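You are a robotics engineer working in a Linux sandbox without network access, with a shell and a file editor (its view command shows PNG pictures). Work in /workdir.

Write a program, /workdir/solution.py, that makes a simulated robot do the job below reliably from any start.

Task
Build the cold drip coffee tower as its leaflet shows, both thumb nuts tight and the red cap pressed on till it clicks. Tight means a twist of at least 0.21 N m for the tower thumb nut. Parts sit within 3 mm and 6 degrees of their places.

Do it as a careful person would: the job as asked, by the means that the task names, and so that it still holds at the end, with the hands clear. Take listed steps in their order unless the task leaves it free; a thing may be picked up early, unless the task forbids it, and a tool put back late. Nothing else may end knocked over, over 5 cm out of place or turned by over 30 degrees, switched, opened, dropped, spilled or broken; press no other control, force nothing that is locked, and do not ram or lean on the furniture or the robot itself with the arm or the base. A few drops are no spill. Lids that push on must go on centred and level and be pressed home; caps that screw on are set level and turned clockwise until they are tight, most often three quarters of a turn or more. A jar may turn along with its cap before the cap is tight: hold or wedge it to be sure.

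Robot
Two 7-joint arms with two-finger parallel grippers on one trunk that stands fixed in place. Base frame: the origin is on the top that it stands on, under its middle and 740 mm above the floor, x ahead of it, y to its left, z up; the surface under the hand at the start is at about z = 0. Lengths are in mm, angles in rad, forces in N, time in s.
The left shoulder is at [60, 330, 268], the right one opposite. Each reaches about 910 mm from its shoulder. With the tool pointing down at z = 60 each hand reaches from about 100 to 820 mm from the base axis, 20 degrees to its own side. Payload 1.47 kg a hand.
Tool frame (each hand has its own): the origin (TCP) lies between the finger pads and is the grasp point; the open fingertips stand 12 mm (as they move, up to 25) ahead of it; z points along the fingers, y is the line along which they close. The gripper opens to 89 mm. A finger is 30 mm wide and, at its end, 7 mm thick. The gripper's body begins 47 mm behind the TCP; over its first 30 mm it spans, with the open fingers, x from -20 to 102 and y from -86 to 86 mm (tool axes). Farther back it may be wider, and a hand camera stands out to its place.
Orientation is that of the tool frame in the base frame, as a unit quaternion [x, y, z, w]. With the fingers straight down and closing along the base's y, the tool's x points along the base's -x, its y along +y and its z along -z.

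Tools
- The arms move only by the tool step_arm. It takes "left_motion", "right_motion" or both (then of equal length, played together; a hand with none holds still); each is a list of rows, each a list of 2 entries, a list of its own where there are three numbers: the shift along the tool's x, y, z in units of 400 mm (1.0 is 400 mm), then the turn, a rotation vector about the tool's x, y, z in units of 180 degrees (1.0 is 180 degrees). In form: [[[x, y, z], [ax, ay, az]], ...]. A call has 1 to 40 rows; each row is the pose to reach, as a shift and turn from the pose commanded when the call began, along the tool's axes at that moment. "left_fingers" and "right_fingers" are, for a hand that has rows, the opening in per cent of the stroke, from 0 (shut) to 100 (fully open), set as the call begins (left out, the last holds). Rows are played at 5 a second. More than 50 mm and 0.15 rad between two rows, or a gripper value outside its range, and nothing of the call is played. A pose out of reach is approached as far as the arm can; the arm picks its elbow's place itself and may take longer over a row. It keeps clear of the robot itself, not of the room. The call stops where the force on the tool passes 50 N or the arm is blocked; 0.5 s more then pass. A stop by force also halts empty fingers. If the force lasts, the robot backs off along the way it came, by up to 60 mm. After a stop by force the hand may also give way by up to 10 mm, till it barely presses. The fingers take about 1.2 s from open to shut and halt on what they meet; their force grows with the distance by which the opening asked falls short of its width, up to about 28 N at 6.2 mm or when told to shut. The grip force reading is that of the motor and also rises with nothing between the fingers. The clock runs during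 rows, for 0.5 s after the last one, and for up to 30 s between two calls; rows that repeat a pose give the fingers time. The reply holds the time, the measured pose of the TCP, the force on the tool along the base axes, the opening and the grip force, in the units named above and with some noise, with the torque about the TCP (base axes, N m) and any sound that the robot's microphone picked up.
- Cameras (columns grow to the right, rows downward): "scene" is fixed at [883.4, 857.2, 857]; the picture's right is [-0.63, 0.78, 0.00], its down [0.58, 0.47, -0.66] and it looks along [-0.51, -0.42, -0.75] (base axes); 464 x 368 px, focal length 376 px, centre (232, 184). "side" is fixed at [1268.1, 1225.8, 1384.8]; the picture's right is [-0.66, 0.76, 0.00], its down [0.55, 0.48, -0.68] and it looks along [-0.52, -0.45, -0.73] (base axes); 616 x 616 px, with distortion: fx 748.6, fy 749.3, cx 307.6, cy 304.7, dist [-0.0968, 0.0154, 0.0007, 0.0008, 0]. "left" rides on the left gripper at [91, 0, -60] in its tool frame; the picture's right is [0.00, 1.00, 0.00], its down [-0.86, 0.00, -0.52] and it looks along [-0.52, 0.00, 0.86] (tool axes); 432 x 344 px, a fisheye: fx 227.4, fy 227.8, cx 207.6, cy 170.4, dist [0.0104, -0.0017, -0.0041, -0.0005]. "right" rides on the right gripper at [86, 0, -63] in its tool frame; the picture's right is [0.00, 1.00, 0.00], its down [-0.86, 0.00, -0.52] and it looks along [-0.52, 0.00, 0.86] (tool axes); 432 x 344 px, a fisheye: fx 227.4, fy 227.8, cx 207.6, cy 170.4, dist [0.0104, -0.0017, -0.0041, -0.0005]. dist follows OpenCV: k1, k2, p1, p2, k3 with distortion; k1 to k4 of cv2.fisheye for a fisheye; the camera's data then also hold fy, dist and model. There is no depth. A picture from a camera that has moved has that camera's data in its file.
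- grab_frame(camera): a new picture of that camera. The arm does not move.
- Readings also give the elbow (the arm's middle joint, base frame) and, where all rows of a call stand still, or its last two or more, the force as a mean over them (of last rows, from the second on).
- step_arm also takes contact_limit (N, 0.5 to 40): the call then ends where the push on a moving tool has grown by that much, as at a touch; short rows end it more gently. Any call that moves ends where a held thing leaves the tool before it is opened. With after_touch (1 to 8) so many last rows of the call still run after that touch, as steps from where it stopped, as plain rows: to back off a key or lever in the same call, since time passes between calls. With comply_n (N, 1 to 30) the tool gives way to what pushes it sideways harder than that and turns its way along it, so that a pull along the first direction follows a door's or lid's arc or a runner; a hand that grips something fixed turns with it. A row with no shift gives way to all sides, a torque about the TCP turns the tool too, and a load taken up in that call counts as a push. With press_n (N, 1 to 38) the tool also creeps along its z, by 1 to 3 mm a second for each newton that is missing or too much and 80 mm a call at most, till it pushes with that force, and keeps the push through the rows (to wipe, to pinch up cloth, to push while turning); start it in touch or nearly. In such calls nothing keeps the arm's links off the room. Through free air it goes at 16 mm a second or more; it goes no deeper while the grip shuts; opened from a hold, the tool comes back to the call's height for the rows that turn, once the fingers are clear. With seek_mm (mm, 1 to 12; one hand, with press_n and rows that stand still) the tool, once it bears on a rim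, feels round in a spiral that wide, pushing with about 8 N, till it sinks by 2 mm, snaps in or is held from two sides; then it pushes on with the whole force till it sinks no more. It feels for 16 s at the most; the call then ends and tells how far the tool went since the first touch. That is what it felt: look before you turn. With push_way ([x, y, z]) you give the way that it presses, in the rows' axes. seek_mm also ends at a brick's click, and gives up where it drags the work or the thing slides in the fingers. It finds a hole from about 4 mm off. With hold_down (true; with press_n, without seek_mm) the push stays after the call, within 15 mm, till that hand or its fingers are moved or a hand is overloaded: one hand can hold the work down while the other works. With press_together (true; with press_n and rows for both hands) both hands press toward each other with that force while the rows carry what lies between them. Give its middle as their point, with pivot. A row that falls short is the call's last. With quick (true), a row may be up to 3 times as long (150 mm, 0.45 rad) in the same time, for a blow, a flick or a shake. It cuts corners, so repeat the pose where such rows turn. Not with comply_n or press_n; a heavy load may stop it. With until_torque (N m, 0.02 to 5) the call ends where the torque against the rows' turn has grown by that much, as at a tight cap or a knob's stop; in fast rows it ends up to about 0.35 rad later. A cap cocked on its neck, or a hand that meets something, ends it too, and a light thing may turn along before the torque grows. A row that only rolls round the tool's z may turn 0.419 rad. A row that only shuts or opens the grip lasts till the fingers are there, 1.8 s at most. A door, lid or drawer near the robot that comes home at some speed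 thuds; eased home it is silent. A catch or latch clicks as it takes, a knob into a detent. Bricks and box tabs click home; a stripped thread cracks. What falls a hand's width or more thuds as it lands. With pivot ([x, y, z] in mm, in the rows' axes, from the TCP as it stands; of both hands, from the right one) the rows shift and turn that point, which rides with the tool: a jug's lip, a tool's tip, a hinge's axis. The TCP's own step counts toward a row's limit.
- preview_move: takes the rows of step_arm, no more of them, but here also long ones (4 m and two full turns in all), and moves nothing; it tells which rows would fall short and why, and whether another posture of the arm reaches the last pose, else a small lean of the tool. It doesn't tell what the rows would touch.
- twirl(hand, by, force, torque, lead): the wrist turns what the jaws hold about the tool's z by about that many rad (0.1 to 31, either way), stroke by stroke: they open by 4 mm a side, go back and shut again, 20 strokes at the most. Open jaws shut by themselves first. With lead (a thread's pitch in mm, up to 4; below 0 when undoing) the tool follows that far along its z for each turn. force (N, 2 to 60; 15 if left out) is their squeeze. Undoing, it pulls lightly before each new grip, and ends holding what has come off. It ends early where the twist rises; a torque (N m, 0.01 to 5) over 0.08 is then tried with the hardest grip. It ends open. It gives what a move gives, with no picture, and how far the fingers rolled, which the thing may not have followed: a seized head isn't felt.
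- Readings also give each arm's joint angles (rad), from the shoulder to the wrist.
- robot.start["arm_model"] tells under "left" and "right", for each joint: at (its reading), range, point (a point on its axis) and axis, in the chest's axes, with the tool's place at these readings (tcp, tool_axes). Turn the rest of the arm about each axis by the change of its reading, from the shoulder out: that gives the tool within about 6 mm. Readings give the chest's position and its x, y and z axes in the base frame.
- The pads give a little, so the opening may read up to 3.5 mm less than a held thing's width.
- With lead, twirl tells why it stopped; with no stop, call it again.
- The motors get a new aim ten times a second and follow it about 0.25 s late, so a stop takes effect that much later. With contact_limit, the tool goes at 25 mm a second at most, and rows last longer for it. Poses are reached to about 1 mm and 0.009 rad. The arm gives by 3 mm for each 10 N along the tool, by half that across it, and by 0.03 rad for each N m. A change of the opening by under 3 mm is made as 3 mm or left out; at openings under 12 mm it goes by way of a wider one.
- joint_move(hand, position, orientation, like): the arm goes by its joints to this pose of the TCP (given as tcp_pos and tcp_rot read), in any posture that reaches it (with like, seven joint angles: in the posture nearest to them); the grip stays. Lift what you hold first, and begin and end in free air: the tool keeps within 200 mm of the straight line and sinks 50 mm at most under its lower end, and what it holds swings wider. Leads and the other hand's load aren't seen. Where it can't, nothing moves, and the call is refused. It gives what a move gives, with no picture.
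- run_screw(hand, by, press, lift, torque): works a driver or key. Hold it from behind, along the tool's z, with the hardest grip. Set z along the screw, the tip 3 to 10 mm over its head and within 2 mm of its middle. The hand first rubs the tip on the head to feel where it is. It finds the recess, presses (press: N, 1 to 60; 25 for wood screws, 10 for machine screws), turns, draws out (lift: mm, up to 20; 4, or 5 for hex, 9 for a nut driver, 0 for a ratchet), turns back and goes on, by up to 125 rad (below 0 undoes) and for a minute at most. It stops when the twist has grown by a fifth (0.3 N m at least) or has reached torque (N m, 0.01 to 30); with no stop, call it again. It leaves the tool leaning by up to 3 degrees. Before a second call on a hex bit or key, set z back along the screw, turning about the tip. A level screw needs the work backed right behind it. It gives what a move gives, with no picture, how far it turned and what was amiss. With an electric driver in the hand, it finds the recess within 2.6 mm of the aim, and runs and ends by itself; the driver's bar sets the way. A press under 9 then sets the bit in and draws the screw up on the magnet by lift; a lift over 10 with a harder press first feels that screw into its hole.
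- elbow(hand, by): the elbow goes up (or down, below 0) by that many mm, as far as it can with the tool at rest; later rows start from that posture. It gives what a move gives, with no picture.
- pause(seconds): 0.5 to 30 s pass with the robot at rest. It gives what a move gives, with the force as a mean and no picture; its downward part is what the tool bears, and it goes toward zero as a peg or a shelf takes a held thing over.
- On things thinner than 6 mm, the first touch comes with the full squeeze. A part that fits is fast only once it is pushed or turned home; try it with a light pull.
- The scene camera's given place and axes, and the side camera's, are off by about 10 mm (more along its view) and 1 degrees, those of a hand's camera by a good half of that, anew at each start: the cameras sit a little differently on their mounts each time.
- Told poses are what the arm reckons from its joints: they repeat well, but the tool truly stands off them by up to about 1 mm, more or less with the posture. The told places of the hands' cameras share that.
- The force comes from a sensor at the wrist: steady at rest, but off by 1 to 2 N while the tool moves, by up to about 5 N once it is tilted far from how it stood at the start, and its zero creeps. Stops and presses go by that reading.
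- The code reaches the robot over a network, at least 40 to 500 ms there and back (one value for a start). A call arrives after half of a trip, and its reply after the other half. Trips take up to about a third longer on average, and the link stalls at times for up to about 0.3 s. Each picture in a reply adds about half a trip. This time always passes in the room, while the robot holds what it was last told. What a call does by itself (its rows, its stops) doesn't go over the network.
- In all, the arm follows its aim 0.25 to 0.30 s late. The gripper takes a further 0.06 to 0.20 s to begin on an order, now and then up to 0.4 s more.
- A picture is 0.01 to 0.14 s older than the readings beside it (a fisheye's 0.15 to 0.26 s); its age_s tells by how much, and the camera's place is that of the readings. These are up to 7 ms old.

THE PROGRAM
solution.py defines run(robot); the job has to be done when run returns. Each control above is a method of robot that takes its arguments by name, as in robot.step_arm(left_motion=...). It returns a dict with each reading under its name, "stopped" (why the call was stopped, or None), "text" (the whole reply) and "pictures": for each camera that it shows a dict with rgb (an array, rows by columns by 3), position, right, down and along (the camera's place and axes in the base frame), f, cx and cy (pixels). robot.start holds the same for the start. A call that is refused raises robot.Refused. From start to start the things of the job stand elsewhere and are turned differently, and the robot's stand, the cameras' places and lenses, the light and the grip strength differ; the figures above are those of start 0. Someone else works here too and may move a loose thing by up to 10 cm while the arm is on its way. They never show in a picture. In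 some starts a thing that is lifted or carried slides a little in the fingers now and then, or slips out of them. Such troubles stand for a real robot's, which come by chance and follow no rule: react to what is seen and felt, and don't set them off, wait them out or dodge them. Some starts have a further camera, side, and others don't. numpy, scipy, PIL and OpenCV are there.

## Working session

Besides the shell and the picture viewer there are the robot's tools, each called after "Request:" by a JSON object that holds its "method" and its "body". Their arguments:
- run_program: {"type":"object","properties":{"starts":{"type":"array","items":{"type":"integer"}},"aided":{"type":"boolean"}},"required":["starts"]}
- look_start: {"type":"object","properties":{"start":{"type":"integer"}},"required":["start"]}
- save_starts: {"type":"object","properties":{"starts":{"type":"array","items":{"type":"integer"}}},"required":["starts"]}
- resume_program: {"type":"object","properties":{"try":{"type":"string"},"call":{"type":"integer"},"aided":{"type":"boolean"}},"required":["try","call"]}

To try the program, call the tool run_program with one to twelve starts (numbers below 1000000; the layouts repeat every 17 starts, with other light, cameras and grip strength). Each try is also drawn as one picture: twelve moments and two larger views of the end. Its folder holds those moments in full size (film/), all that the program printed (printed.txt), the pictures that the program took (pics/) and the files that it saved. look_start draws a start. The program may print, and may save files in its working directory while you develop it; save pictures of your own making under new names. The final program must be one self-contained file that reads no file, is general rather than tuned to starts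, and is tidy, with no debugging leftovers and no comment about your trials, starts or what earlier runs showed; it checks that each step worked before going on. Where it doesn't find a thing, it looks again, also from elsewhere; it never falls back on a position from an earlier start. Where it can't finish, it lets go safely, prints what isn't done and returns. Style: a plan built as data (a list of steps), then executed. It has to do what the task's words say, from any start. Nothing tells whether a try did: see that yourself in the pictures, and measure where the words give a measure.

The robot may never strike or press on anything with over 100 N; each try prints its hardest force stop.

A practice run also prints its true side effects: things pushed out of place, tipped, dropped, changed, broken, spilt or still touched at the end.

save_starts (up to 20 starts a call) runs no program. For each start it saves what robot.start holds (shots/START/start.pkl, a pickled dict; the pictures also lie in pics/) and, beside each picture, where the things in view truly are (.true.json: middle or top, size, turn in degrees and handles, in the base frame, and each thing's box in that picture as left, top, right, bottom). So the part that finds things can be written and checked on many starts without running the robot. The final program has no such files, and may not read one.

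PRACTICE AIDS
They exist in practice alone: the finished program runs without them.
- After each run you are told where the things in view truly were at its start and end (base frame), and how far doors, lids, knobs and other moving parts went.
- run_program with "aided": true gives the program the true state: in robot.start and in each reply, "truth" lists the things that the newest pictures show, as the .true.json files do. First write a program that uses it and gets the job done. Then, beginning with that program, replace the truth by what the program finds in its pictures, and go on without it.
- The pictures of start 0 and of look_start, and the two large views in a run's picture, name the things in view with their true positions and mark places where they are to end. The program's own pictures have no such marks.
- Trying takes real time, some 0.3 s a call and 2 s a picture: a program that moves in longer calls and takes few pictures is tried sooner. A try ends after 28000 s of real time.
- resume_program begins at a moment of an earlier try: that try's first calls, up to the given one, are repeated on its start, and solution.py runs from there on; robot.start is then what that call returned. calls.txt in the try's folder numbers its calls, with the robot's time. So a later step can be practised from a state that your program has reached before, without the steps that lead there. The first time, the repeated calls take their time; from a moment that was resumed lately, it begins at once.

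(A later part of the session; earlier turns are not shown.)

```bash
            q = self.bench.posture(arm, Pose(np.array([*spot, height]), fingers_down(yaw)))
            if q is not None:
                self.bench.travel(arm, q)
                views.append(arm.look())
        return views

    def survey(self):
        bench = self.bench
        for arm in bench.arms:
            arm.move(arm.aim.raised(SURVEY_HEIGHT - arm.aim.p[2]), opening=WIDEST)
            arm.rest = arm.q
        for arm in bench.arms[::-1]:
            arm.views = self.look_round(arm, SURVEY_SPOTS[arm.side], SURVEY_HEIGHT, 4)
            arm.rest = arm.q
            if not arm.views:
                raise Trouble(f"the {arm.side} hand has no room to look round")
            arm.mount.paint = table_paint(arm.views)
            place_camera(arm.views)
        views = bench.arms[0].views + bench.arms[1].views
        self.find_room(Chart(views, (300, 300), 1000, 8))
        for kinds, cell in ((BOLD_PARTS, 5), (BOLD_PARTS + FINE_PARTS, 3.5)):
            chart = Chart(views, bench.top[:2], 770, cell)
            for thing in bench.things:
                chart.explain(thing)
            self.identify(chart, kinds)
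            for arm in bench.arms[::-1]:
                calibrate(arm.views, bench.tower + bench.loose, (5, 3, 2, 1.5))
        for arm in bench.arms[::-1]:
            bench.park(arm)

    def find_room(self, chart):
        """The table top, the wall along its back edge and the leaflet's easel."""
        bench = self.bench
        bare = cv2.morphologyEx(np.uint8(chart.bare), cv2.MORPH_OPEN, np.ones((4, 4)))
        count, labels, stats, _ = cv2.connectedComponentsWithStats(cv2.morphologyEx(bare, cv2.MORPH_CLOSE, np.ones((7, 7))))
        if count < 2:
            raise Trouble("the table top was not seen")
        cells = chart.ground[labels == 1 + stats[1:, cv2.CC_STAT_AREA].argmax()]
        centre, sides, degrees = cv2.minAreaRect(np.float32(cells[:, :2]))
        along = np.pi / 2 + wrap(np.radians(degrees) - np.pi / 2 * (sides[0] > sides[1]), np.pi)
        table = upright(*centre, 0, along)
        bench.top = block(*centre, 0, 0, half=(max(sides) / 2, min(sides) / 2), yaw=along)
        bench.room = [block(*table([0, min(sides) / 2 + 1000, 0])[:2], 0, 2000, half=(3000, 1000), yaw=along)]
        easels = [upright(0, 0, 0, along + skew) for skew in np.radians(np.arange(-21, 22, 3))]
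        score, leaflet = max(chart.search("leaflet", easels, bench.floor_space(chart.ground) > 0, 3),
                             key=lambda trial: trial[0], default=(0, None))
        if score > 0.25:
            bench.furniture.append(leaflet)

    def identify(self, chart, kinds):
        """Searches a chart for those of these kinds that are missing."""
        bench = self.bench
        allowed = bench.floor_space(chart.ground) > 0
        for kind in kinds:
            if kind not in self.missing:
                continue
            trials = chart.search(kind, stances(kind), allowed, 5 if COLOURS[kind] is BRASS else 2)
            for score, thing in sorted(trials, key=lambda trial: -trial[0]):
                if score > FOUND and score + 0.05 > self.rival_score(chart, thing):
                    chart.explain(thing)
                    self.missing.remove(kind)
                    (bench.tower if kind == "base" else bench.loose).append(thing)
                    break

    def rival_score(self, chart, thing):
        """How well another missing part of the same colour fits at a thing's place."""
        rivals = {kind for kind in self.missing if kind != thing.kind and COLOURS[kind] is COLOURS[thing.kind] is BRASS}
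        return max((chart.match(Thing(kind, upright(*thing.pose.p[:2])), chart.layers(kind), 10)[0] for kind in rivals), default=0)

    def forget(self, part):
        if part in self.bench.loose:
            self.bench.loose.remove(part)
            self.missing.append(part.kind)

    def take_stock(self, views, centre, reach, wanted=None):
        """Drops the loose parts that the pictures show to be gone (or the wanted one, unless it shows); seeks the missing."""
        bench = self.bench
        chart = Chart(views, centre, reach, reach / 100)
        for thing in bench.tower + bench.furniture:
            chart.explain(thing)
        for part in [part for part in bench.loose if np.abs(part.pose.p[:2] - centre[:2]).max() < reach]:
            score, pose = chart.match(part, chart.layers(part.kind), 8)
            if score < (FOUND if part is wanted else GONE):
                self.forget(part)
            elif part is wanted:
                part.pose = pose
        for part in bench.loose:
            chart.explain(part)
        self.identify(chart, BOLD_PARTS + FINE_PARTS)

    def hunt(self, kind, near=None):
        """Looks for a missing part, first where it was last seen and then all over the table."""
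        bench, wanted = self.bench, self.missing.count(kind)
        x, y, cos, sin, length, depth = bench.top[:6]
        spots = [upright(x, y, 0, np.arctan2(sin, cos))([u * length, v * depth, 0])
                 for v in (-0.45, 0.3) for u in (-0.15, 0.25, -0.6, 0.6)]
        if near is not None:
            spots = [near] + sorted(spots, key=lambda spot: np.linalg.norm(spot - near))
        for spot in spots:
            for arm in sorted(bench.arms, key=lambda arm: abs(np.linalg.norm((spot - arm.chain.shoulder)[:2]) - 400)):
                away = (spot - arm.chain.shoulder) * [1, 1, 0]
                post = arm.chain.shoulder + unit(away) * np.clip(np.linalg.norm(away), 300, 580)
                views = self.look_round(arm, post[:2], 300, 3)
                if views:
                    self.take_stock(views, spot, 330)
                    break
            if self.missing.count(kind) < wanted:
                return
        raise Trouble(f"the {kind} is nowhere to be seen")

    def follow_tower(self, view):
        """Measures the base anew; what is built on it moves along."""
        base, before = self.bench.base, self.bench.base.pose
        edges = fit([(view, base)], {base: np.array([3, 3, 0.5, 0, 0, 0.03])}, self.bench.things, (6, 4, 2.5, 1.5, 1.5),
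                    {base: upright(*before.p[:2], 0, before.yaw)})
        for part in self.bench.tower[1:]:
            part.pose = base.pose @ before.inv() @ part.pose
        return agreement(edges)


E
cat > src/70_build.py <<'E'
# ---------------------------------------------------------------- handling the parts

@dataclass(frozen=True)
class Grip:
    width: float
    tips: float       # height of the fingertips over the part's foot


GRIPS = {
    "carafe": Grip(58, 26), "shelf": Grip(16.5, 2), "cup": Grip(48.4, 33), "sieve": Grip(11.2, 53.5),
    "spreader": Grip(52, 6.5), "sleeve": Grip(22, 52), "nut": Grip(30, 6.5), "jar": Grip(58.4, 40),
    "valve": Grip(7.8, 62), "lid": Grip(58, 9), "cap": Grip(21.4, 4),
}
YAWS = np.radians(np.arange(0, 360, 15))
PITCHES = (0, 0.25, -0.25, 0.5, -0.5)
SEARCH = [radius * heading(2 * np.pi * k / count) for radius, count in ((1.2, 6), (2.3, 10)) for k in range(count)]


def grasps(kind):
    """Tool poses, in the part's axes, at which it can be held; each stands for all its turns about the part's axis."""
    grip = GRIPS[kind]
    back = Pose(np.array([0, 0, -fingertip(grip.width)]))
    if kind == "shelf":
        return [Pose(28.6 * heading(at) + grip.tips * UP, fingers_down(at + side * np.pi / 2)) @ back
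                for at, side in ((np.radians(80), 1), (np.radians(100), -1))]
    return [Pose(max(grip.tips, 2 + 15 * abs(np.sin(pitch))) * UP, fingers_down(0, pitch)) @ back for pitch in PITCHES]


def likenesses(kind, pose):
    """The poses that a part cannot be told apart in."""
    return [pose @ upright(0, 0, 0, yaw) for yaw in ((0, np.pi) if kind == "shelf" else YAWS)]


def spread_for(kind, play):
    """The opening that leaves so much room on both sides together."""
    return min(GRIPS[kind].width + play, WIDEST)


class Hands:
    """Picks parts up, sets them down and fits them together."""

    def __init__(self, bench, scout):
        self.bench, self.scout = bench, scout

    def way_to(self, arm, part, pose, grasp, play):
        """The best way to a grasp on a part at a pose: the posture above it and the part's likeness, or None."""
        poses, bare = likenesses(part.kind, pose), hand_balls(spread_for(part.kind, play))
        held = thing_balls(part)
        laden = np.vstack([bare, np.column_stack([grasp.inv()(held[:, :3]), held[:, 3]])])
        for q, number in self.bench.approaches(arm, [pose @ grasp for pose in poses], bare, laden, [part]):
            return q, poses[number]
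        return None

    def ways(self, part, pose, play):
        """The arms and grasps (by their number) with which a part can be handled at a pose, the easiest first."""
        arms = sorted(self.bench.arms, key=lambda arm: abs(np.linalg.norm((pose.p - arm.chain.shoulder)[:2]) - 420))
        for number, grasp in enumerate(grasps(part.kind)):
            for arm in arms:
                if self.way_to(arm, part, pose, grasp, play):
                    yield arm, number

    def free_spots(self, part, arms):
        """Bare places of the table, those that are easiest for these arms first."""
        bench = self.bench
        spots = np.array([(x, y, 0.0) for x in range(-100, 800, 50) for y in range(-600, 900, 50)])
        others = [each for thing in bench.things if thing is not part for each in thing_blocks(thing)]
        radius = np.linalg.norm(np.vstack(pieces(part.kind))[:, :2], axis=1).max()
        room = np.minimum(bench.floor_space(spots) - 40, distances(spots + 5 * UP, np.array(others)).min(1)) - radius
        strain = sum((np.linalg.norm((spots - arm.chain.shoulder)[:, :2], axis=1) - 420) ** 2 for arm in arms) / 100 ** 2
        order = np.argsort(strain + 150 / np.maximum(room, 1))
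        return [upright(*spots[k], yaw) for k in order[room[order] > 20][:12]
                for yaw in ((0, np.pi / 2) if part.kind == "shelf" else (0,))]

    def fetch(self, part, target):
        """Gets a part into a hand that can set it at the target; if none can do both, by way of a free spot."""
        options = grasps(part.kind)
        placers = []
        for arm, number in self.ways(part, target, 8):
            placers.append((arm, number))
            if self.way_to(arm, part, part.pose, options[number], 18):
                return self.pick(arm, part, options[number])
        picker = next(self.ways(part, part.pose, 18), None)
        if not placers or not picker:
            raise Trouble(f"no arm can {'take' if placers else 'set'} the {part.kind} there")
        (first, carry), (second, finish) = picker, placers[0]
        for spot in self.free_spots(part, [first, second]):
            if self.way_to(second, part, spot, options[finish], 18) and self.way_to(first, part, spot, options[carry], 8):
                self.set_down(self.pick(first, part, options[carry]), spot)
                return self.pick(second, part, options[finish])
        raise Trouble(f"there is no room to pass the {part.kind} on")

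    def pick(self, arm, part, grasp):
        bench, grip = self.bench, GRIPS[part.kind]
        way = self.way_to(arm, part, part.pose, grasp, 18)
        if not way:
            raise Trouble(f"the {part.kind} is out of reach")
        q, part.pose = way
        bench.travel(arm, q)
        arm.fingers(spread_for(part.kind, 18))
        self.confirm(arm, part)
        above = max(part.pose(np.vstack(pieces(part.kind)))[:, 2].max() - grip.tips, 0) + 15
        arm.move((part.pose @ grasp).raised(above), step=20, rest=2)
        self.confirm(arm, part)
        arm.move(part.pose @ grasp, step=5, contact_limit=8)
        arm.fingers(0)
        if abs(arm.opening + 0.8 - grip.width) > 3:
            raise Trouble(f"the fingers shut to {arm.opening:.0f} mm on the {part.kind}")
        fit([(arm.look(), part)], {part: standing(part, 3)}, bench.things)
        arm.load, arm.hold = part, arm.tool.inv() @ part.pose
        arm.move(arm.aim.raised(70), step=12)
        bench.rise(arm)
        return arm

    def confirm(self, arm, part):
        """Makes sure from above that a part is where it was, and measures it."""
        view, before = arm.look(), part.pose
        self.scout.take_stock([view], part.pose.p, 200, part)
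        if part not in self.bench.loose:
            raise Trouble(f"the {part.kind} is not where it was")
        fit([(view, part)], {part: standing(part, 10)}, self.bench.things, (6, 4, 2.5, 1.5, 1.5))
        if np.linalg.norm(part.pose.p - before.p) > 12:
            raise Trouble(f"the {part.kind} has moved")

    def carry(self, arm, pose):
        """Takes the held part to above a pose; gives the likeness of the pose that it is to go down to."""
        way = self.way_to(arm, arm.load, pose, arm.hold.inv(), 8)
        if not way:
            raise Trouble(f"the {arm.side} hand cannot set the {arm.load.kind} there")
        self.bench.travel(arm, way[0])
        return way[1]

    def set_down(self, arm, spot):
        part = arm.load
        spot = self.carry(arm, spot)
        view = arm.look()
        self.sight_load(arm, view)
        goal = spot @ arm.hold.inv()
        arm.move(goal.raised(12), step=20, rest=1)
        arm.glide(goal.raised(-4), step=1.5, contact_limit=4)
        self.let_go(arm)
        part.pose = spot

    def let_go(self, arm):
        part, arm.load = arm.load, None
        arm.fingers(spread_for(part.kind, 8))
        arm.move(arm.aim.raised(25), step=10, rest=1)

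    def sight_load(self, arm, view):
        """Measures how the held part sits in the fingers."""
        part = arm.load
        if arm.opening < GRIPS[part.kind].width - 4:
            raise Trouble(f"the {part.kind} has left the fingers")
        part.pose = arm.tool @ arm.hold
        edges = fit([(view, part)], {part: np.array([2, 2, 0.5, 0.01, 0.01, 0.03 * (part.kind == "shelf")])}, self.bench.things)
        arm.hold = arm.tool.inv() @ part.pose
        return agreement(edges)

    def place_of(self, step, mate=None):
        """Where a step's part belongs: on the base's axis or a post, or in line with what takes it."""
        base = self.bench.base.pose
        under = mate.pose if mate else base
        return upright(*under([step.x, 0, 0])[:2], base.p[2] + step.seat, under.yaw if step.mate == "posts" else base.yaw)

    def sight(self, arm, step):
        """Measures the held part and its place in one picture, so that the camera's errors cancel."""
        bench, view = self.bench, arm.look()
        self.scout.follow_tower(view)
        if step.mate == "posts":
            mate = Thing("posts", bench.base.pose)
        else:
            mate = [part for part in bench.tower if part.kind == step.mate][-1]
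        if mate is not bench.base:
            fit([(view, mate)], {mate: np.array([1, 1, 0.2, 0, 0, 0.005 * (mate.kind == "posts")])}, bench.things[1:], (2.5, 1.5, 1.5))
        self.sight_load(arm, view)
        return self.place_of(step, mate)

    def seat(self, arm, step):
        """Lowers the held part into its place, feeling round for the way in wherever it comes to rest too high."""
        part, first = arm.load, self.place_of(step)
        place = self.carry(arm, first)
        twist = first.inv() @ place
        for gap in (16, 4):
            arm.move((place @ arm.hold.inv()).raised(step.entry - step.seat + gap), step=20 if gap > 10 else 3, rest=2)
            place = self.sight(arm, step) @ twist
        goal = place @ arm.hold.inv()
        untried, offset, level = list(SEARCH), np.zeros(3), step.entry - step.seat
        arm.move(goal.raised(level + 2), step=3)
        for _ in range(2 * len(SEARCH)):
            height = self.lower(arm, goal.shifted(offset), level)
            if height < 1.5:
                return place
            if height < level - 4:
                untried, level = [offset + 0.6 * each for each in SEARCH], height
            if not untried:
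                break
            push = arm.read("contact_force") * [1, 1, 0]
            lead = offset + 1.2 * unit(push) if np.linalg.norm(push) > 0.8 else np.mean(untried, 0)
            arm.glide(goal.shifted(offset).raised(height + 1.5), step=2)
            offset = untried.pop(np.linalg.norm(untried - lead, axis=1).argmin())
            arm.glide(goal.shifted(offset).raised(height + 1.5), step=1, contact_limit=4)
        raise Trouble(f"the {part.kind} does not go in")

    def lower(self, arm, goal, level):
        """Goes down toward the goal, slowly at the level where a rim may be and at the end; gives the height left."""
        for height, stride in ((level - 6, 1.5), (6, 4), (-3, 1)):
            if -3 <= height < arm.aim.p[2] - goal.p[2] - 0.5 and arm.glide(goal.raised(height), step=stride, contact_limit=4):
                break
        return arm.tool.p[2] - goal.p[2]


E
cat > src/80_plan.py <<'E'
# ---------------------------------------------------------------- the job

@dataclass(frozen=True)
class Step:
    action: str
    kind: str
    mate: str = "base"     # what takes the part
    seat: float = 0.0      # height of its foot in its place
    entry: float = 0.0     # height of its foot where it first meets its mate
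    x: float = 0.0         # along the base, from its middle

    def __str__(self):
        return f"{self.action} the {self.kind}" + ("" if not self.x else " on one post" if self.x < 0 else " on the other post")


PLAN = [
    Step("set", "carafe", "base", 20, 24.2),
    Step("set", "shelf", "posts", 106, 212),
    Step("set", "cup", "shelf", 92, 118),
    Step("set", "sieve", "cup", 96, 146),
    Step("set", "spreader", "cup", 140, 160),
    Step("set", "sleeve", "posts", 118, 212, -POST),
    Step("set", "sleeve", "posts", 118, 212, POST),
    Step("set", "shelf", "posts", 184, 212),
    Step("set", "nut", "posts", 203.5, 212, -POST),
    Step("tighten", "nut", "posts", 196, x=-POST),
    Step("set", "nut", "posts", 203.5, 212, POST),
    Step("tighten", "nut", "posts", 196, x=POST),
    Step("set", "jar", "shelf", 178, 196),
    Step("set", "valve", "jar", 181, 246),
    Step("set", "lid", "jar", 239, 269),
    Step("set", "cap", "valve", 263, 269),
    Step("press", "cap", "valve", 259),
]
TRIES = 6
TWIST = 0.3


class Builder:
    """Carries out the steps of the plan."""

    def __init__(self, robot):
        self.bench = Bench(robot)
        self.scout = Scout(self.bench)
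        self.hands = Hands(self.bench, self.scout)
        self.last_seen = None

    def carry_out(self, step):
        for _ in range(TRIES):
            try:
                return getattr(self, step.action)(step)
            except Trouble as trouble:
                print(f"{step}: {trouble}")
                self.empty_hands()
        raise Trouble(f"gave up after {TRIES} tries")

    def set(self, step):
        bench, hands = self.bench, self.hands
        if not bench.tower:
            self.scout.hunt("base")
        if not any(part.kind == step.kind for part in bench.loose):
            self.scout.hunt(step.kind, self.last_seen)
        part = min((part for part in bench.loose if part.kind == step.kind),
                   key=lambda part: np.linalg.norm(part.pose.p - bench.base.pose.p))
        self.last_seen = part.pose.p
        arm = hands.fetch(part, hands.place_of(step))
        place = hands.seat(arm, step)
        hands.let_go(arm)
        part.pose = place
        bench.loose.remove(part)
        bench.tower.append(part)
        self.last_seen = None

    def built(self, step):
        place = self.hands.place_of(step).p
        return min((part for part in self.bench.tower if part.kind == step.kind), key=lambda part: np.linalg.norm(part.pose.p - place))

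    def go_over(self, part, grasp, opening, roll=0.0):
        """Brings the first arm that can get at a part of the tower to above it; gives it and the tool's pose at the part."""
        bench, bare = self.bench, hand_balls(opening)
        goals = [pose @ grasp for pose in likenesses(part.kind, part.pose)]
        for arm in sorted(bench.arms, key=lambda arm: abs(np.linalg.norm((part.pose.p - arm.chain.shoulder)[:2]) - 420)):
            for q, number in bench.approaches(arm, goals, bare, bare, [part], roll):
                bench.travel(arm, q)
                arm.fingers(opening)
                return arm, part.pose.inv() @ goals[number]
        raise Trouble(f"no arm can get at the {part.kind}")

    def tighten(self, step):
        bench, nut = self.bench, self.built(step)
        arm, grasp = self.go_over(nut, grasps("nut")[0], spread_for("nut", 14), roll=1.7)
        arm.move((nut.pose @ grasp).raised(22), step=20, rest=2)
        view = arm.look()
        self.scout.follow_tower(view)
        fit([(view, nut)], {nut: standing(nut, 1)}, bench.things)
        arm.move(nut.pose @ grasp, step=4, contact_limit=6)
        for _ in range(5):
            reply = bench.link.call("twirl", hand=arm.side, by=31, force=20, torque=TWIST, lead=1.5)
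            arm.aim = arm.tool
            if reply["stopped"]:
                break
        nut.pose = self.hands.place_of(step)
        arm.move(arm.aim.raised(25), step=10, rest=1)
        self.scout.follow_tower(arm.look())

    def press(self, step):
        bench, cap = self.bench, self.built(step)
        top = Pose(15.3 * UP, fingers_down(0)) @ Pose(np.array([0, 0, -fingertip(0)]))
        arm, top = self.go_over(cap, top, 0)
        arm.move((cap.pose @ top).raised(5), step=10, rest=1)
        arm.glide((cap.pose @ top).raised(-6), step=1, contact_limit=4)
        for force in (10, 20, 30, 38):
            arm.glide(arm.aim, rest=10, press_n=force)
            if "click" in bench.link.reading["text"]:
                break
        arm.aim = arm.tool
        arm.move(arm.aim.raised(25), step=10, rest=1)

    def empty_hands(self):
        """Sets down what a hand still holds, and draws the hands back."""
        for arm in self.bench.arms:
            part = arm.load
            if part and arm.opening < GRIPS[part.kind].width - 4:
                arm.load, self.last_seen = None, arm.tool.p * [1, 1, 0]
                self.scout.forget(part)
            elif not part and arm.read("gripper_force") > 10:
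                arm.fingers(min(arm.opening + 12, WIDEST))
            self.bench.rise(arm)
            if arm.load:
                spots = self.hands.free_spots(part, [arm])
                self.hands.set_down(arm, next(spot for spot in spots if self.hands.way_to(arm, part, spot, arm.hold.inv(), 8)))

    def withdraw(self):
        for arm in self.bench.arms:
            if np.abs(arm.q - arm.rest).max() > 0.1:
                self.bench.swing(arm, arm.rest)


def run(robot):
    builder, left = Builder(robot), list(PLAN)
    try:
        builder.scout.survey()
        while left:
            builder.carry_out(left[0])
            left.pop(0)
        builder.withdraw()
    except Trouble as trouble:
        print(f"Stopped: {trouble}.")
    print("Not done: " + "; ".join(map(str, left)) if left else "The tower is built.")
E
python - <<'E'
s=open('/workdir/dev/src/50_arm.py').read()
s=s.replace('''    def look(self):
''','''    def look(self):
        """A picture, once the hand has been still for long enough."""
        if not self.still:
            self.link.call("pause", seconds=0.5)
''').replace('''        self.views = []
''','''        self.views, self.still = [], True
''').replace('''        if self.load:
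            self.load.pose = self.tool @ self.hold
        return stopped''','''        self.still = rest > 0
        if self.load:
            self.load.pose = self.tool @ self.hold
        return stopped''').replace('''                self.aim = self.tool if reply["stopped"] else pose
''','''                self.aim, self.still = self.tool if reply["stopped"] else pose, False
''')
open('/workdir/dev/src/50_arm.py','w').write(s)
E
cat > fake.py <<'E'
"""kinematic stand-in for the robot: checks planning on the recorded layouts"""
from S import *
import time
class Refused(Exception): pass
class Fake:
    Refused=Refused
    def __init__(s,i):
        s.start=start(i); s.ch=chains(s.start); s.q={h:np.array(s.start[h+'_joint angles']) for h in HANDS}; s.open={h:88.8 for h in HANDS}; s.t=0; s.worst=(99,''); s.B=None; s.n=0
    def reply(s,stopped=None,text=''):
        r={'stopped':stopped,'text':text,'time_s':s.t}; s.n+=1
        for h in HANDS:
            p=s.ch[h].pose(s.q[h]); r|={h+'_tcp_pos':p.p,h+'_tcp_rot':Rotation.from_matrix(p.R).as_quat(),h+'_joint angles':s.q[h],h+'_opening':s.open[h],h+'_contact_force':np.zeros(3),h+'_gripper_force':0,h+'_moment':np.zeros(3)}
        return r
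    def step_arm(s,**k):
        h=[h for h in HANDS if h+'_motion' in k][0]; p0=s.ch[h].pose(s.q[h]); rows=k[h+'_motion']; assert len(rows)<=40
        Q=s.ch[h].follow(s.q[h],[p0@Pose(400*np.array(a),turn(np.pi*np.array(b))) for a,b in rows]); s.t+=.2*len(rows)+.8
        if Q is None or s.ch[h].slack(Q).min()<0: return s.reply('out of reach')
        s.q[h]=Q[-1]
        if h+'_fingers' in k: s.open[h]=max(k[h+'_fingers']*.888,s.width if k[h+'_fingers']==0 else 0)
        return s.reply(text='click')
    def joint_move(s,hand,like,**k): s.q[hand]=np.array(like); s.t+=2; return s.reply()
    def pause(s,seconds): s.t+=seconds; return s.reply()
    def twirl(s,**k): s.t+=150; return s.reply('the twist at the wrist rose')
def world(i,seed=None):
    d=pickle.load(open(f'/workdir/dev/lay/{i}.pkl','rb')); T=[Thing(k,upright(*p[:2],0,y)) for k,p,y in d['things']]
    return d['table'],Thing('leaflet',upright(*d['leaflet'][0][:2],0,d['leaflet'][1])),T
def simulate(i,seed=None,verbose=False):
    F=Fake(i); b=Builder(F); B=b.bench; (cx,cy,w,h,a),leaf,T=world(i); notes=[]
    for arm in B.arms:
        arm.move(arm.aim.raised(420-arm.aim.p[2])); arm.rest=arm.q
    for arm in B.arms[::-1]:
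        arm.look=lambda:None; assert len(b.scout.look_round(arm,SURVEY_SPOTS[arm.side],420,4))==4; arm.rest=arm.q
    B.top=block(cx,cy,0,0,half=(w,h),yaw=a); B.room=[block(*upright(cx,cy,0,a)([0,h+1000,0])[:2],0,2000,half=(3000,1000),yaw=a)]; B.furniture=[leaf]
    B.tower=[t for t in T if t.kind=='base']; B.loose=[t for t in T if t.kind!='base']
    if seed is not None:
        R=np.random.default_rng(seed)
        for t in B.tower+B.loose:
            for _ in range(200):
                old=t.pose; t.pose=upright(*(old.p[:2]+R.normal(size=2)*(20 if t.kind=='base' else 40)),0,R.uniform(-3.2,3.2)); bl=thing_balls(t); P=np.column_stack([t.pose(bl[:,:3]),bl[:,3]])
                if gaps([P],[x for u in B.things if u is not t for x in thing_blocks(u)])[0]>22 and (B.floor_space(P[:,:3]*[1,1,0])-P[:,3]).min()>(25 if t.kind!='base' else 40): break
                t.pose=old
    for arm in B.arms[::-1]: B.park(arm)
    H=b.hands; sol.fit=lambda *a,**k:[]; H.confirm=lambda *a:None; b.scout.follow_tower=lambda v:1; H.sight_load=lambda *a:1
    for nm in ('inspect','check_twist'): setattr(b,nm,lambda *a,**k:None)
    H.lower=lambda arm,goal,level:(arm.move(goal),0)[1]
    pick=H.pick
    def pk(arm,part,g,*a,**k): F.width=GRIPS[part.kind].width; notes.append(f"{arm.side[0].upper()}{'' if abs(g.R[2,0])<.01 else f'{g.R[2,0]:+.1f}'}"); return pick(arm,part,g,*a,**k)
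    H.pick=pk; out=[]; t0=time.time()
    for st in PLAN:
        notes.clear(); F.width=0
        try: getattr(b,st.action)(st); out.append(st.kind[:3]+':'+'>'.join(notes) if notes else st.action[:3])
        except Trouble as e:
            out.append(f'[[{st}: {e}]]')
            for arm in B.arms: arm.load=None; F.q[arm.side]=arm.rest; B.link.call('pause',seconds=0); arm.aim=arm.tool
            if st.action=='set':
                p=[p for p in B.loose if p.kind==st.kind][0]; B.loose.remove(p); p.pose=H.place_of(st); B.tower.append(p)
    print(i,seed,B.base.pose.p[:2].round(),' '.join(out),f'| sim {F.t:.0f}s {F.n} calls cpu {time.time()-t0:.0f}s',flush=True)
if __name__=='__main__':
    for a in sys.argv[1:]:
        a=int(a); simulate(a%17,a if a>16 else None)
E
./par.sh fake.py
```

```text
Traceback (most recent call last):
  File "/workdir/dev/fake.py", line 60, in <module>
    a=int(a); simulate(a%17,a if a>16 else None)
              ~~~~~~~~^^^^^^^^^^^^^^^^^^^^^^^^^^
  File "/workdir/dev/fake.py", line 32, in simulate
    arm.look=lambda:None; assert len(b.scout.look_round(arm,SURVEY_SPOTS[arm.side],420,4))==4; arm.rest=arm.q
                                 ^^^^^^^^^^^^^^^^^^^^^^^^^^^^^^^^^^^^^^^^^^^^^^^^^^^^^^^^^^^^
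AssertionError
Traceback (most recent call last):
  File "/workdir/dev/fake.py", line 60, in <module>
    a=int(a); simulate(a%17,a if a>16 else None)
              ~~~~~~~~^^^^^^^^^^^^^^^^^^^^^^^^^^
  File "/workdir/dev/fake.py", line 32, in simulate
    arm.look=lambda:None; assert len(b.scout.look_round(arm,SURVEY_SPOTS[arm.side],420,4))==4; arm.rest=arm.q
                                 ^^^^^^^^^^^^^^^^^^^^^^^^^^^^^^^^^^^^^^^^^^^^^^^^^^^^^^^^^^^^
AssertionError
```

```bash
cd /workdir && ls -la . dev dev/src && wc -l dev/src/*.py
```

```text
.:
total 76
drwxr-xr-x  8 agent agent  4096 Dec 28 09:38 .
drwxr-xr-x 22 root  root   4096 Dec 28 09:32 ..
drwxr-xr-x  4 agent agent  4096 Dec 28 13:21 dev
drwxr-xr-x  2 agent agent  4096 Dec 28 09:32 pics
drwxr-xr-x 38 agent agent  4096 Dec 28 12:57 runs
drwxr-xr-x 19 agent agent  4096 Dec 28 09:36 shots
-rw-r--r--  1 agent agent 43618 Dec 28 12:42 solution.py
drwxr-xr-x  3 agent agent  4096 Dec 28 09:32 start0
drwxr-xr-x  2 agent agent  4096 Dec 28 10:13 v

dev:
total 8624
drwxr-xr-x 4 agent agent    4096 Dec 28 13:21 .
drwxr-xr-x 8 agent agent    4096 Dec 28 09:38 ..
-rw-r--r-- 1 agent agent     526 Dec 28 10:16 S.py
-rw-r--r-- 1 agent agent    1731 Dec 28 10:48 basefit.py
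-rw-r--r-- 1 agent agent     793 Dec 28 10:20 cal14.py
-rw-r--r-- 1 agent agent    2420 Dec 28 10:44 cal2.py
-rw-r--r-- 1 agent agent    2059 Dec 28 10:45 cal3.py
-rw-r--r-- 1 agent agent    1949 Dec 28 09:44 cam0.py
-rw-r--r-- 1 agent agent    2521 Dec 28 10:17 carve.py
-rw-r--r-- 1 agent agent    1847 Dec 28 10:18 carve2.py
-rw-r--r-- 1 agent agent    1763 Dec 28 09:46 col0.py
-rw-r--r-- 1 agent agent    3203 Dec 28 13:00 col1.py
-rw-r--r-- 1 agent agent 8552127 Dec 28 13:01 colours.pkl
-rw-r--r-- 1 agent agent    2964 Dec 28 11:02 exp1.py
-rw-r--r-- 1 agent agent    2354 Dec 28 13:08 f1.py
-rw-r--r-- 1 agent agent    2576 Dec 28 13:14 f2.py
-rw-r--r-- 1 agent agent    4108 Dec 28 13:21 fake.py
-rw-r--r-- 1 agent agent    1031 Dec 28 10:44 fing.py
-rw-r--r-- 1 agent agent    1155 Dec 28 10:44 fing2.py
drwxr-xr-x 2 agent agent    4096 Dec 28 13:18 lay
-rw-r--r-- 1 agent agent    2526 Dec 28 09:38 lib0.py
-rw-r--r-- 1 agent agent     278 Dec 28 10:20 m14.pkl
-rw-r--r-- 1 agent agent     278 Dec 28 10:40 m14b.pkl
-rw-r--r-- 1 agent agent     278 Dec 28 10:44 m14c.pkl
-rw-r--r-- 1 agent agent     297 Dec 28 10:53 mk.py
-rw-r--r-- 1 agent agent     838 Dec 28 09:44 mont.py
-rw-r--r-- 1 agent agent    3165 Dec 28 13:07 o1.txt
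-rw-r--r-- 1 agent agent    2775 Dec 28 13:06 o2.txt
-rw-r--r-- 1 agent agent    1041 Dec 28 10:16 ov.py
-rwxr-xr-x 1 agent agent     402 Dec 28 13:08 par.sh
-rw-r--r-- 1 agent agent    9237 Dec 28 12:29 probe_build.py
-rw-r--r-- 1 agent agent    1561 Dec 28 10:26 probe_jm.py
-rw-r--r-- 1 agent agent     814 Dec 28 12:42 probe_survey.py
-rw-r--r-- 1 agent agent    1159 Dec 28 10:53 rec.py
-rw-r--r-- 1 agent agent    1082 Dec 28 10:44 shp.py
-rw-r--r-- 1 agent agent    3168 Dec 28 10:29 shpfit.py
-rw-r--r-- 1 agent agent   78444 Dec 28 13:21 sol.py
drwxr-xr-x 2 agent agent    4096 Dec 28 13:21 src
-rw-r--r-- 1 agent agent     991 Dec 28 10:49 t1.py
-rw-r--r-- 1 agent agent    1226 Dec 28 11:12 t2.py
-rw-r--r-- 1 agent agent     810 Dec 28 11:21 t3.py
-rw-r--r-- 1 agent agent     723 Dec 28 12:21 t4.py
-rw-r--r-- 1 agent agent     303 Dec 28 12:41 t5.py
-rw-r--r-- 1 agent agent     531 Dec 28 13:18 t6.py
-rw-r--r-- 1 agent agent    1013 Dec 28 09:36 truth.py
-rw-r--r-- 1 agent agent    2718 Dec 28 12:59 viz.py

dev/src:
total 108
drwxr-xr-x 2 agent agent  4096 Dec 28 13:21 .
drwxr-xr-x 4 agent agent  4096 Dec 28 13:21 ..
-rw-r--r-- 1 agent agent  2611 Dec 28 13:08 00_head.py
-rw-r--r-- 1 agent agent  7630 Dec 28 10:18 10_kin.py
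-rw-r--r-- 1 agent agent  8445 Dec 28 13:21 20_shapes.py
-rw-r--r-- 1 agent agent 10334 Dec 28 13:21 30_see.py
-rw-r--r-- 1 agent agent  8912 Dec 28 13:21 35_find.py
-rw-r--r-- 1 agent agent  6015 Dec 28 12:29 40_space.py
-rw-r--r-- 1 agent agent  4500 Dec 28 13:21 50_arm.py
-rw-r--r-- 1 agent agent  6013 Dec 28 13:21 55_bench.py
-rw-r--r-- 1 agent agent  7318 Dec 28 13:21 60_scout.py
-rw-r--r-- 1 agent agent 10507 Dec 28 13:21 70_build.py
-rw-r--r-- 1 agent agent  6159 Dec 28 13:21 80_plan.py
  100 dev/src/00_head.py
  153 dev/src/10_kin.py
  159 dev/src/20_shapes.py
  221 dev/src/30_see.py
  166 dev/src/35_find.py
  125 dev/src/40_space.py
  102 dev/src/50_arm.py
  126 dev/src/55_bench.py
  146 dev/src/60_scout.py
  210 dev/src/70_build.py
  149 dev/src/80_plan.py
 1657 total
```

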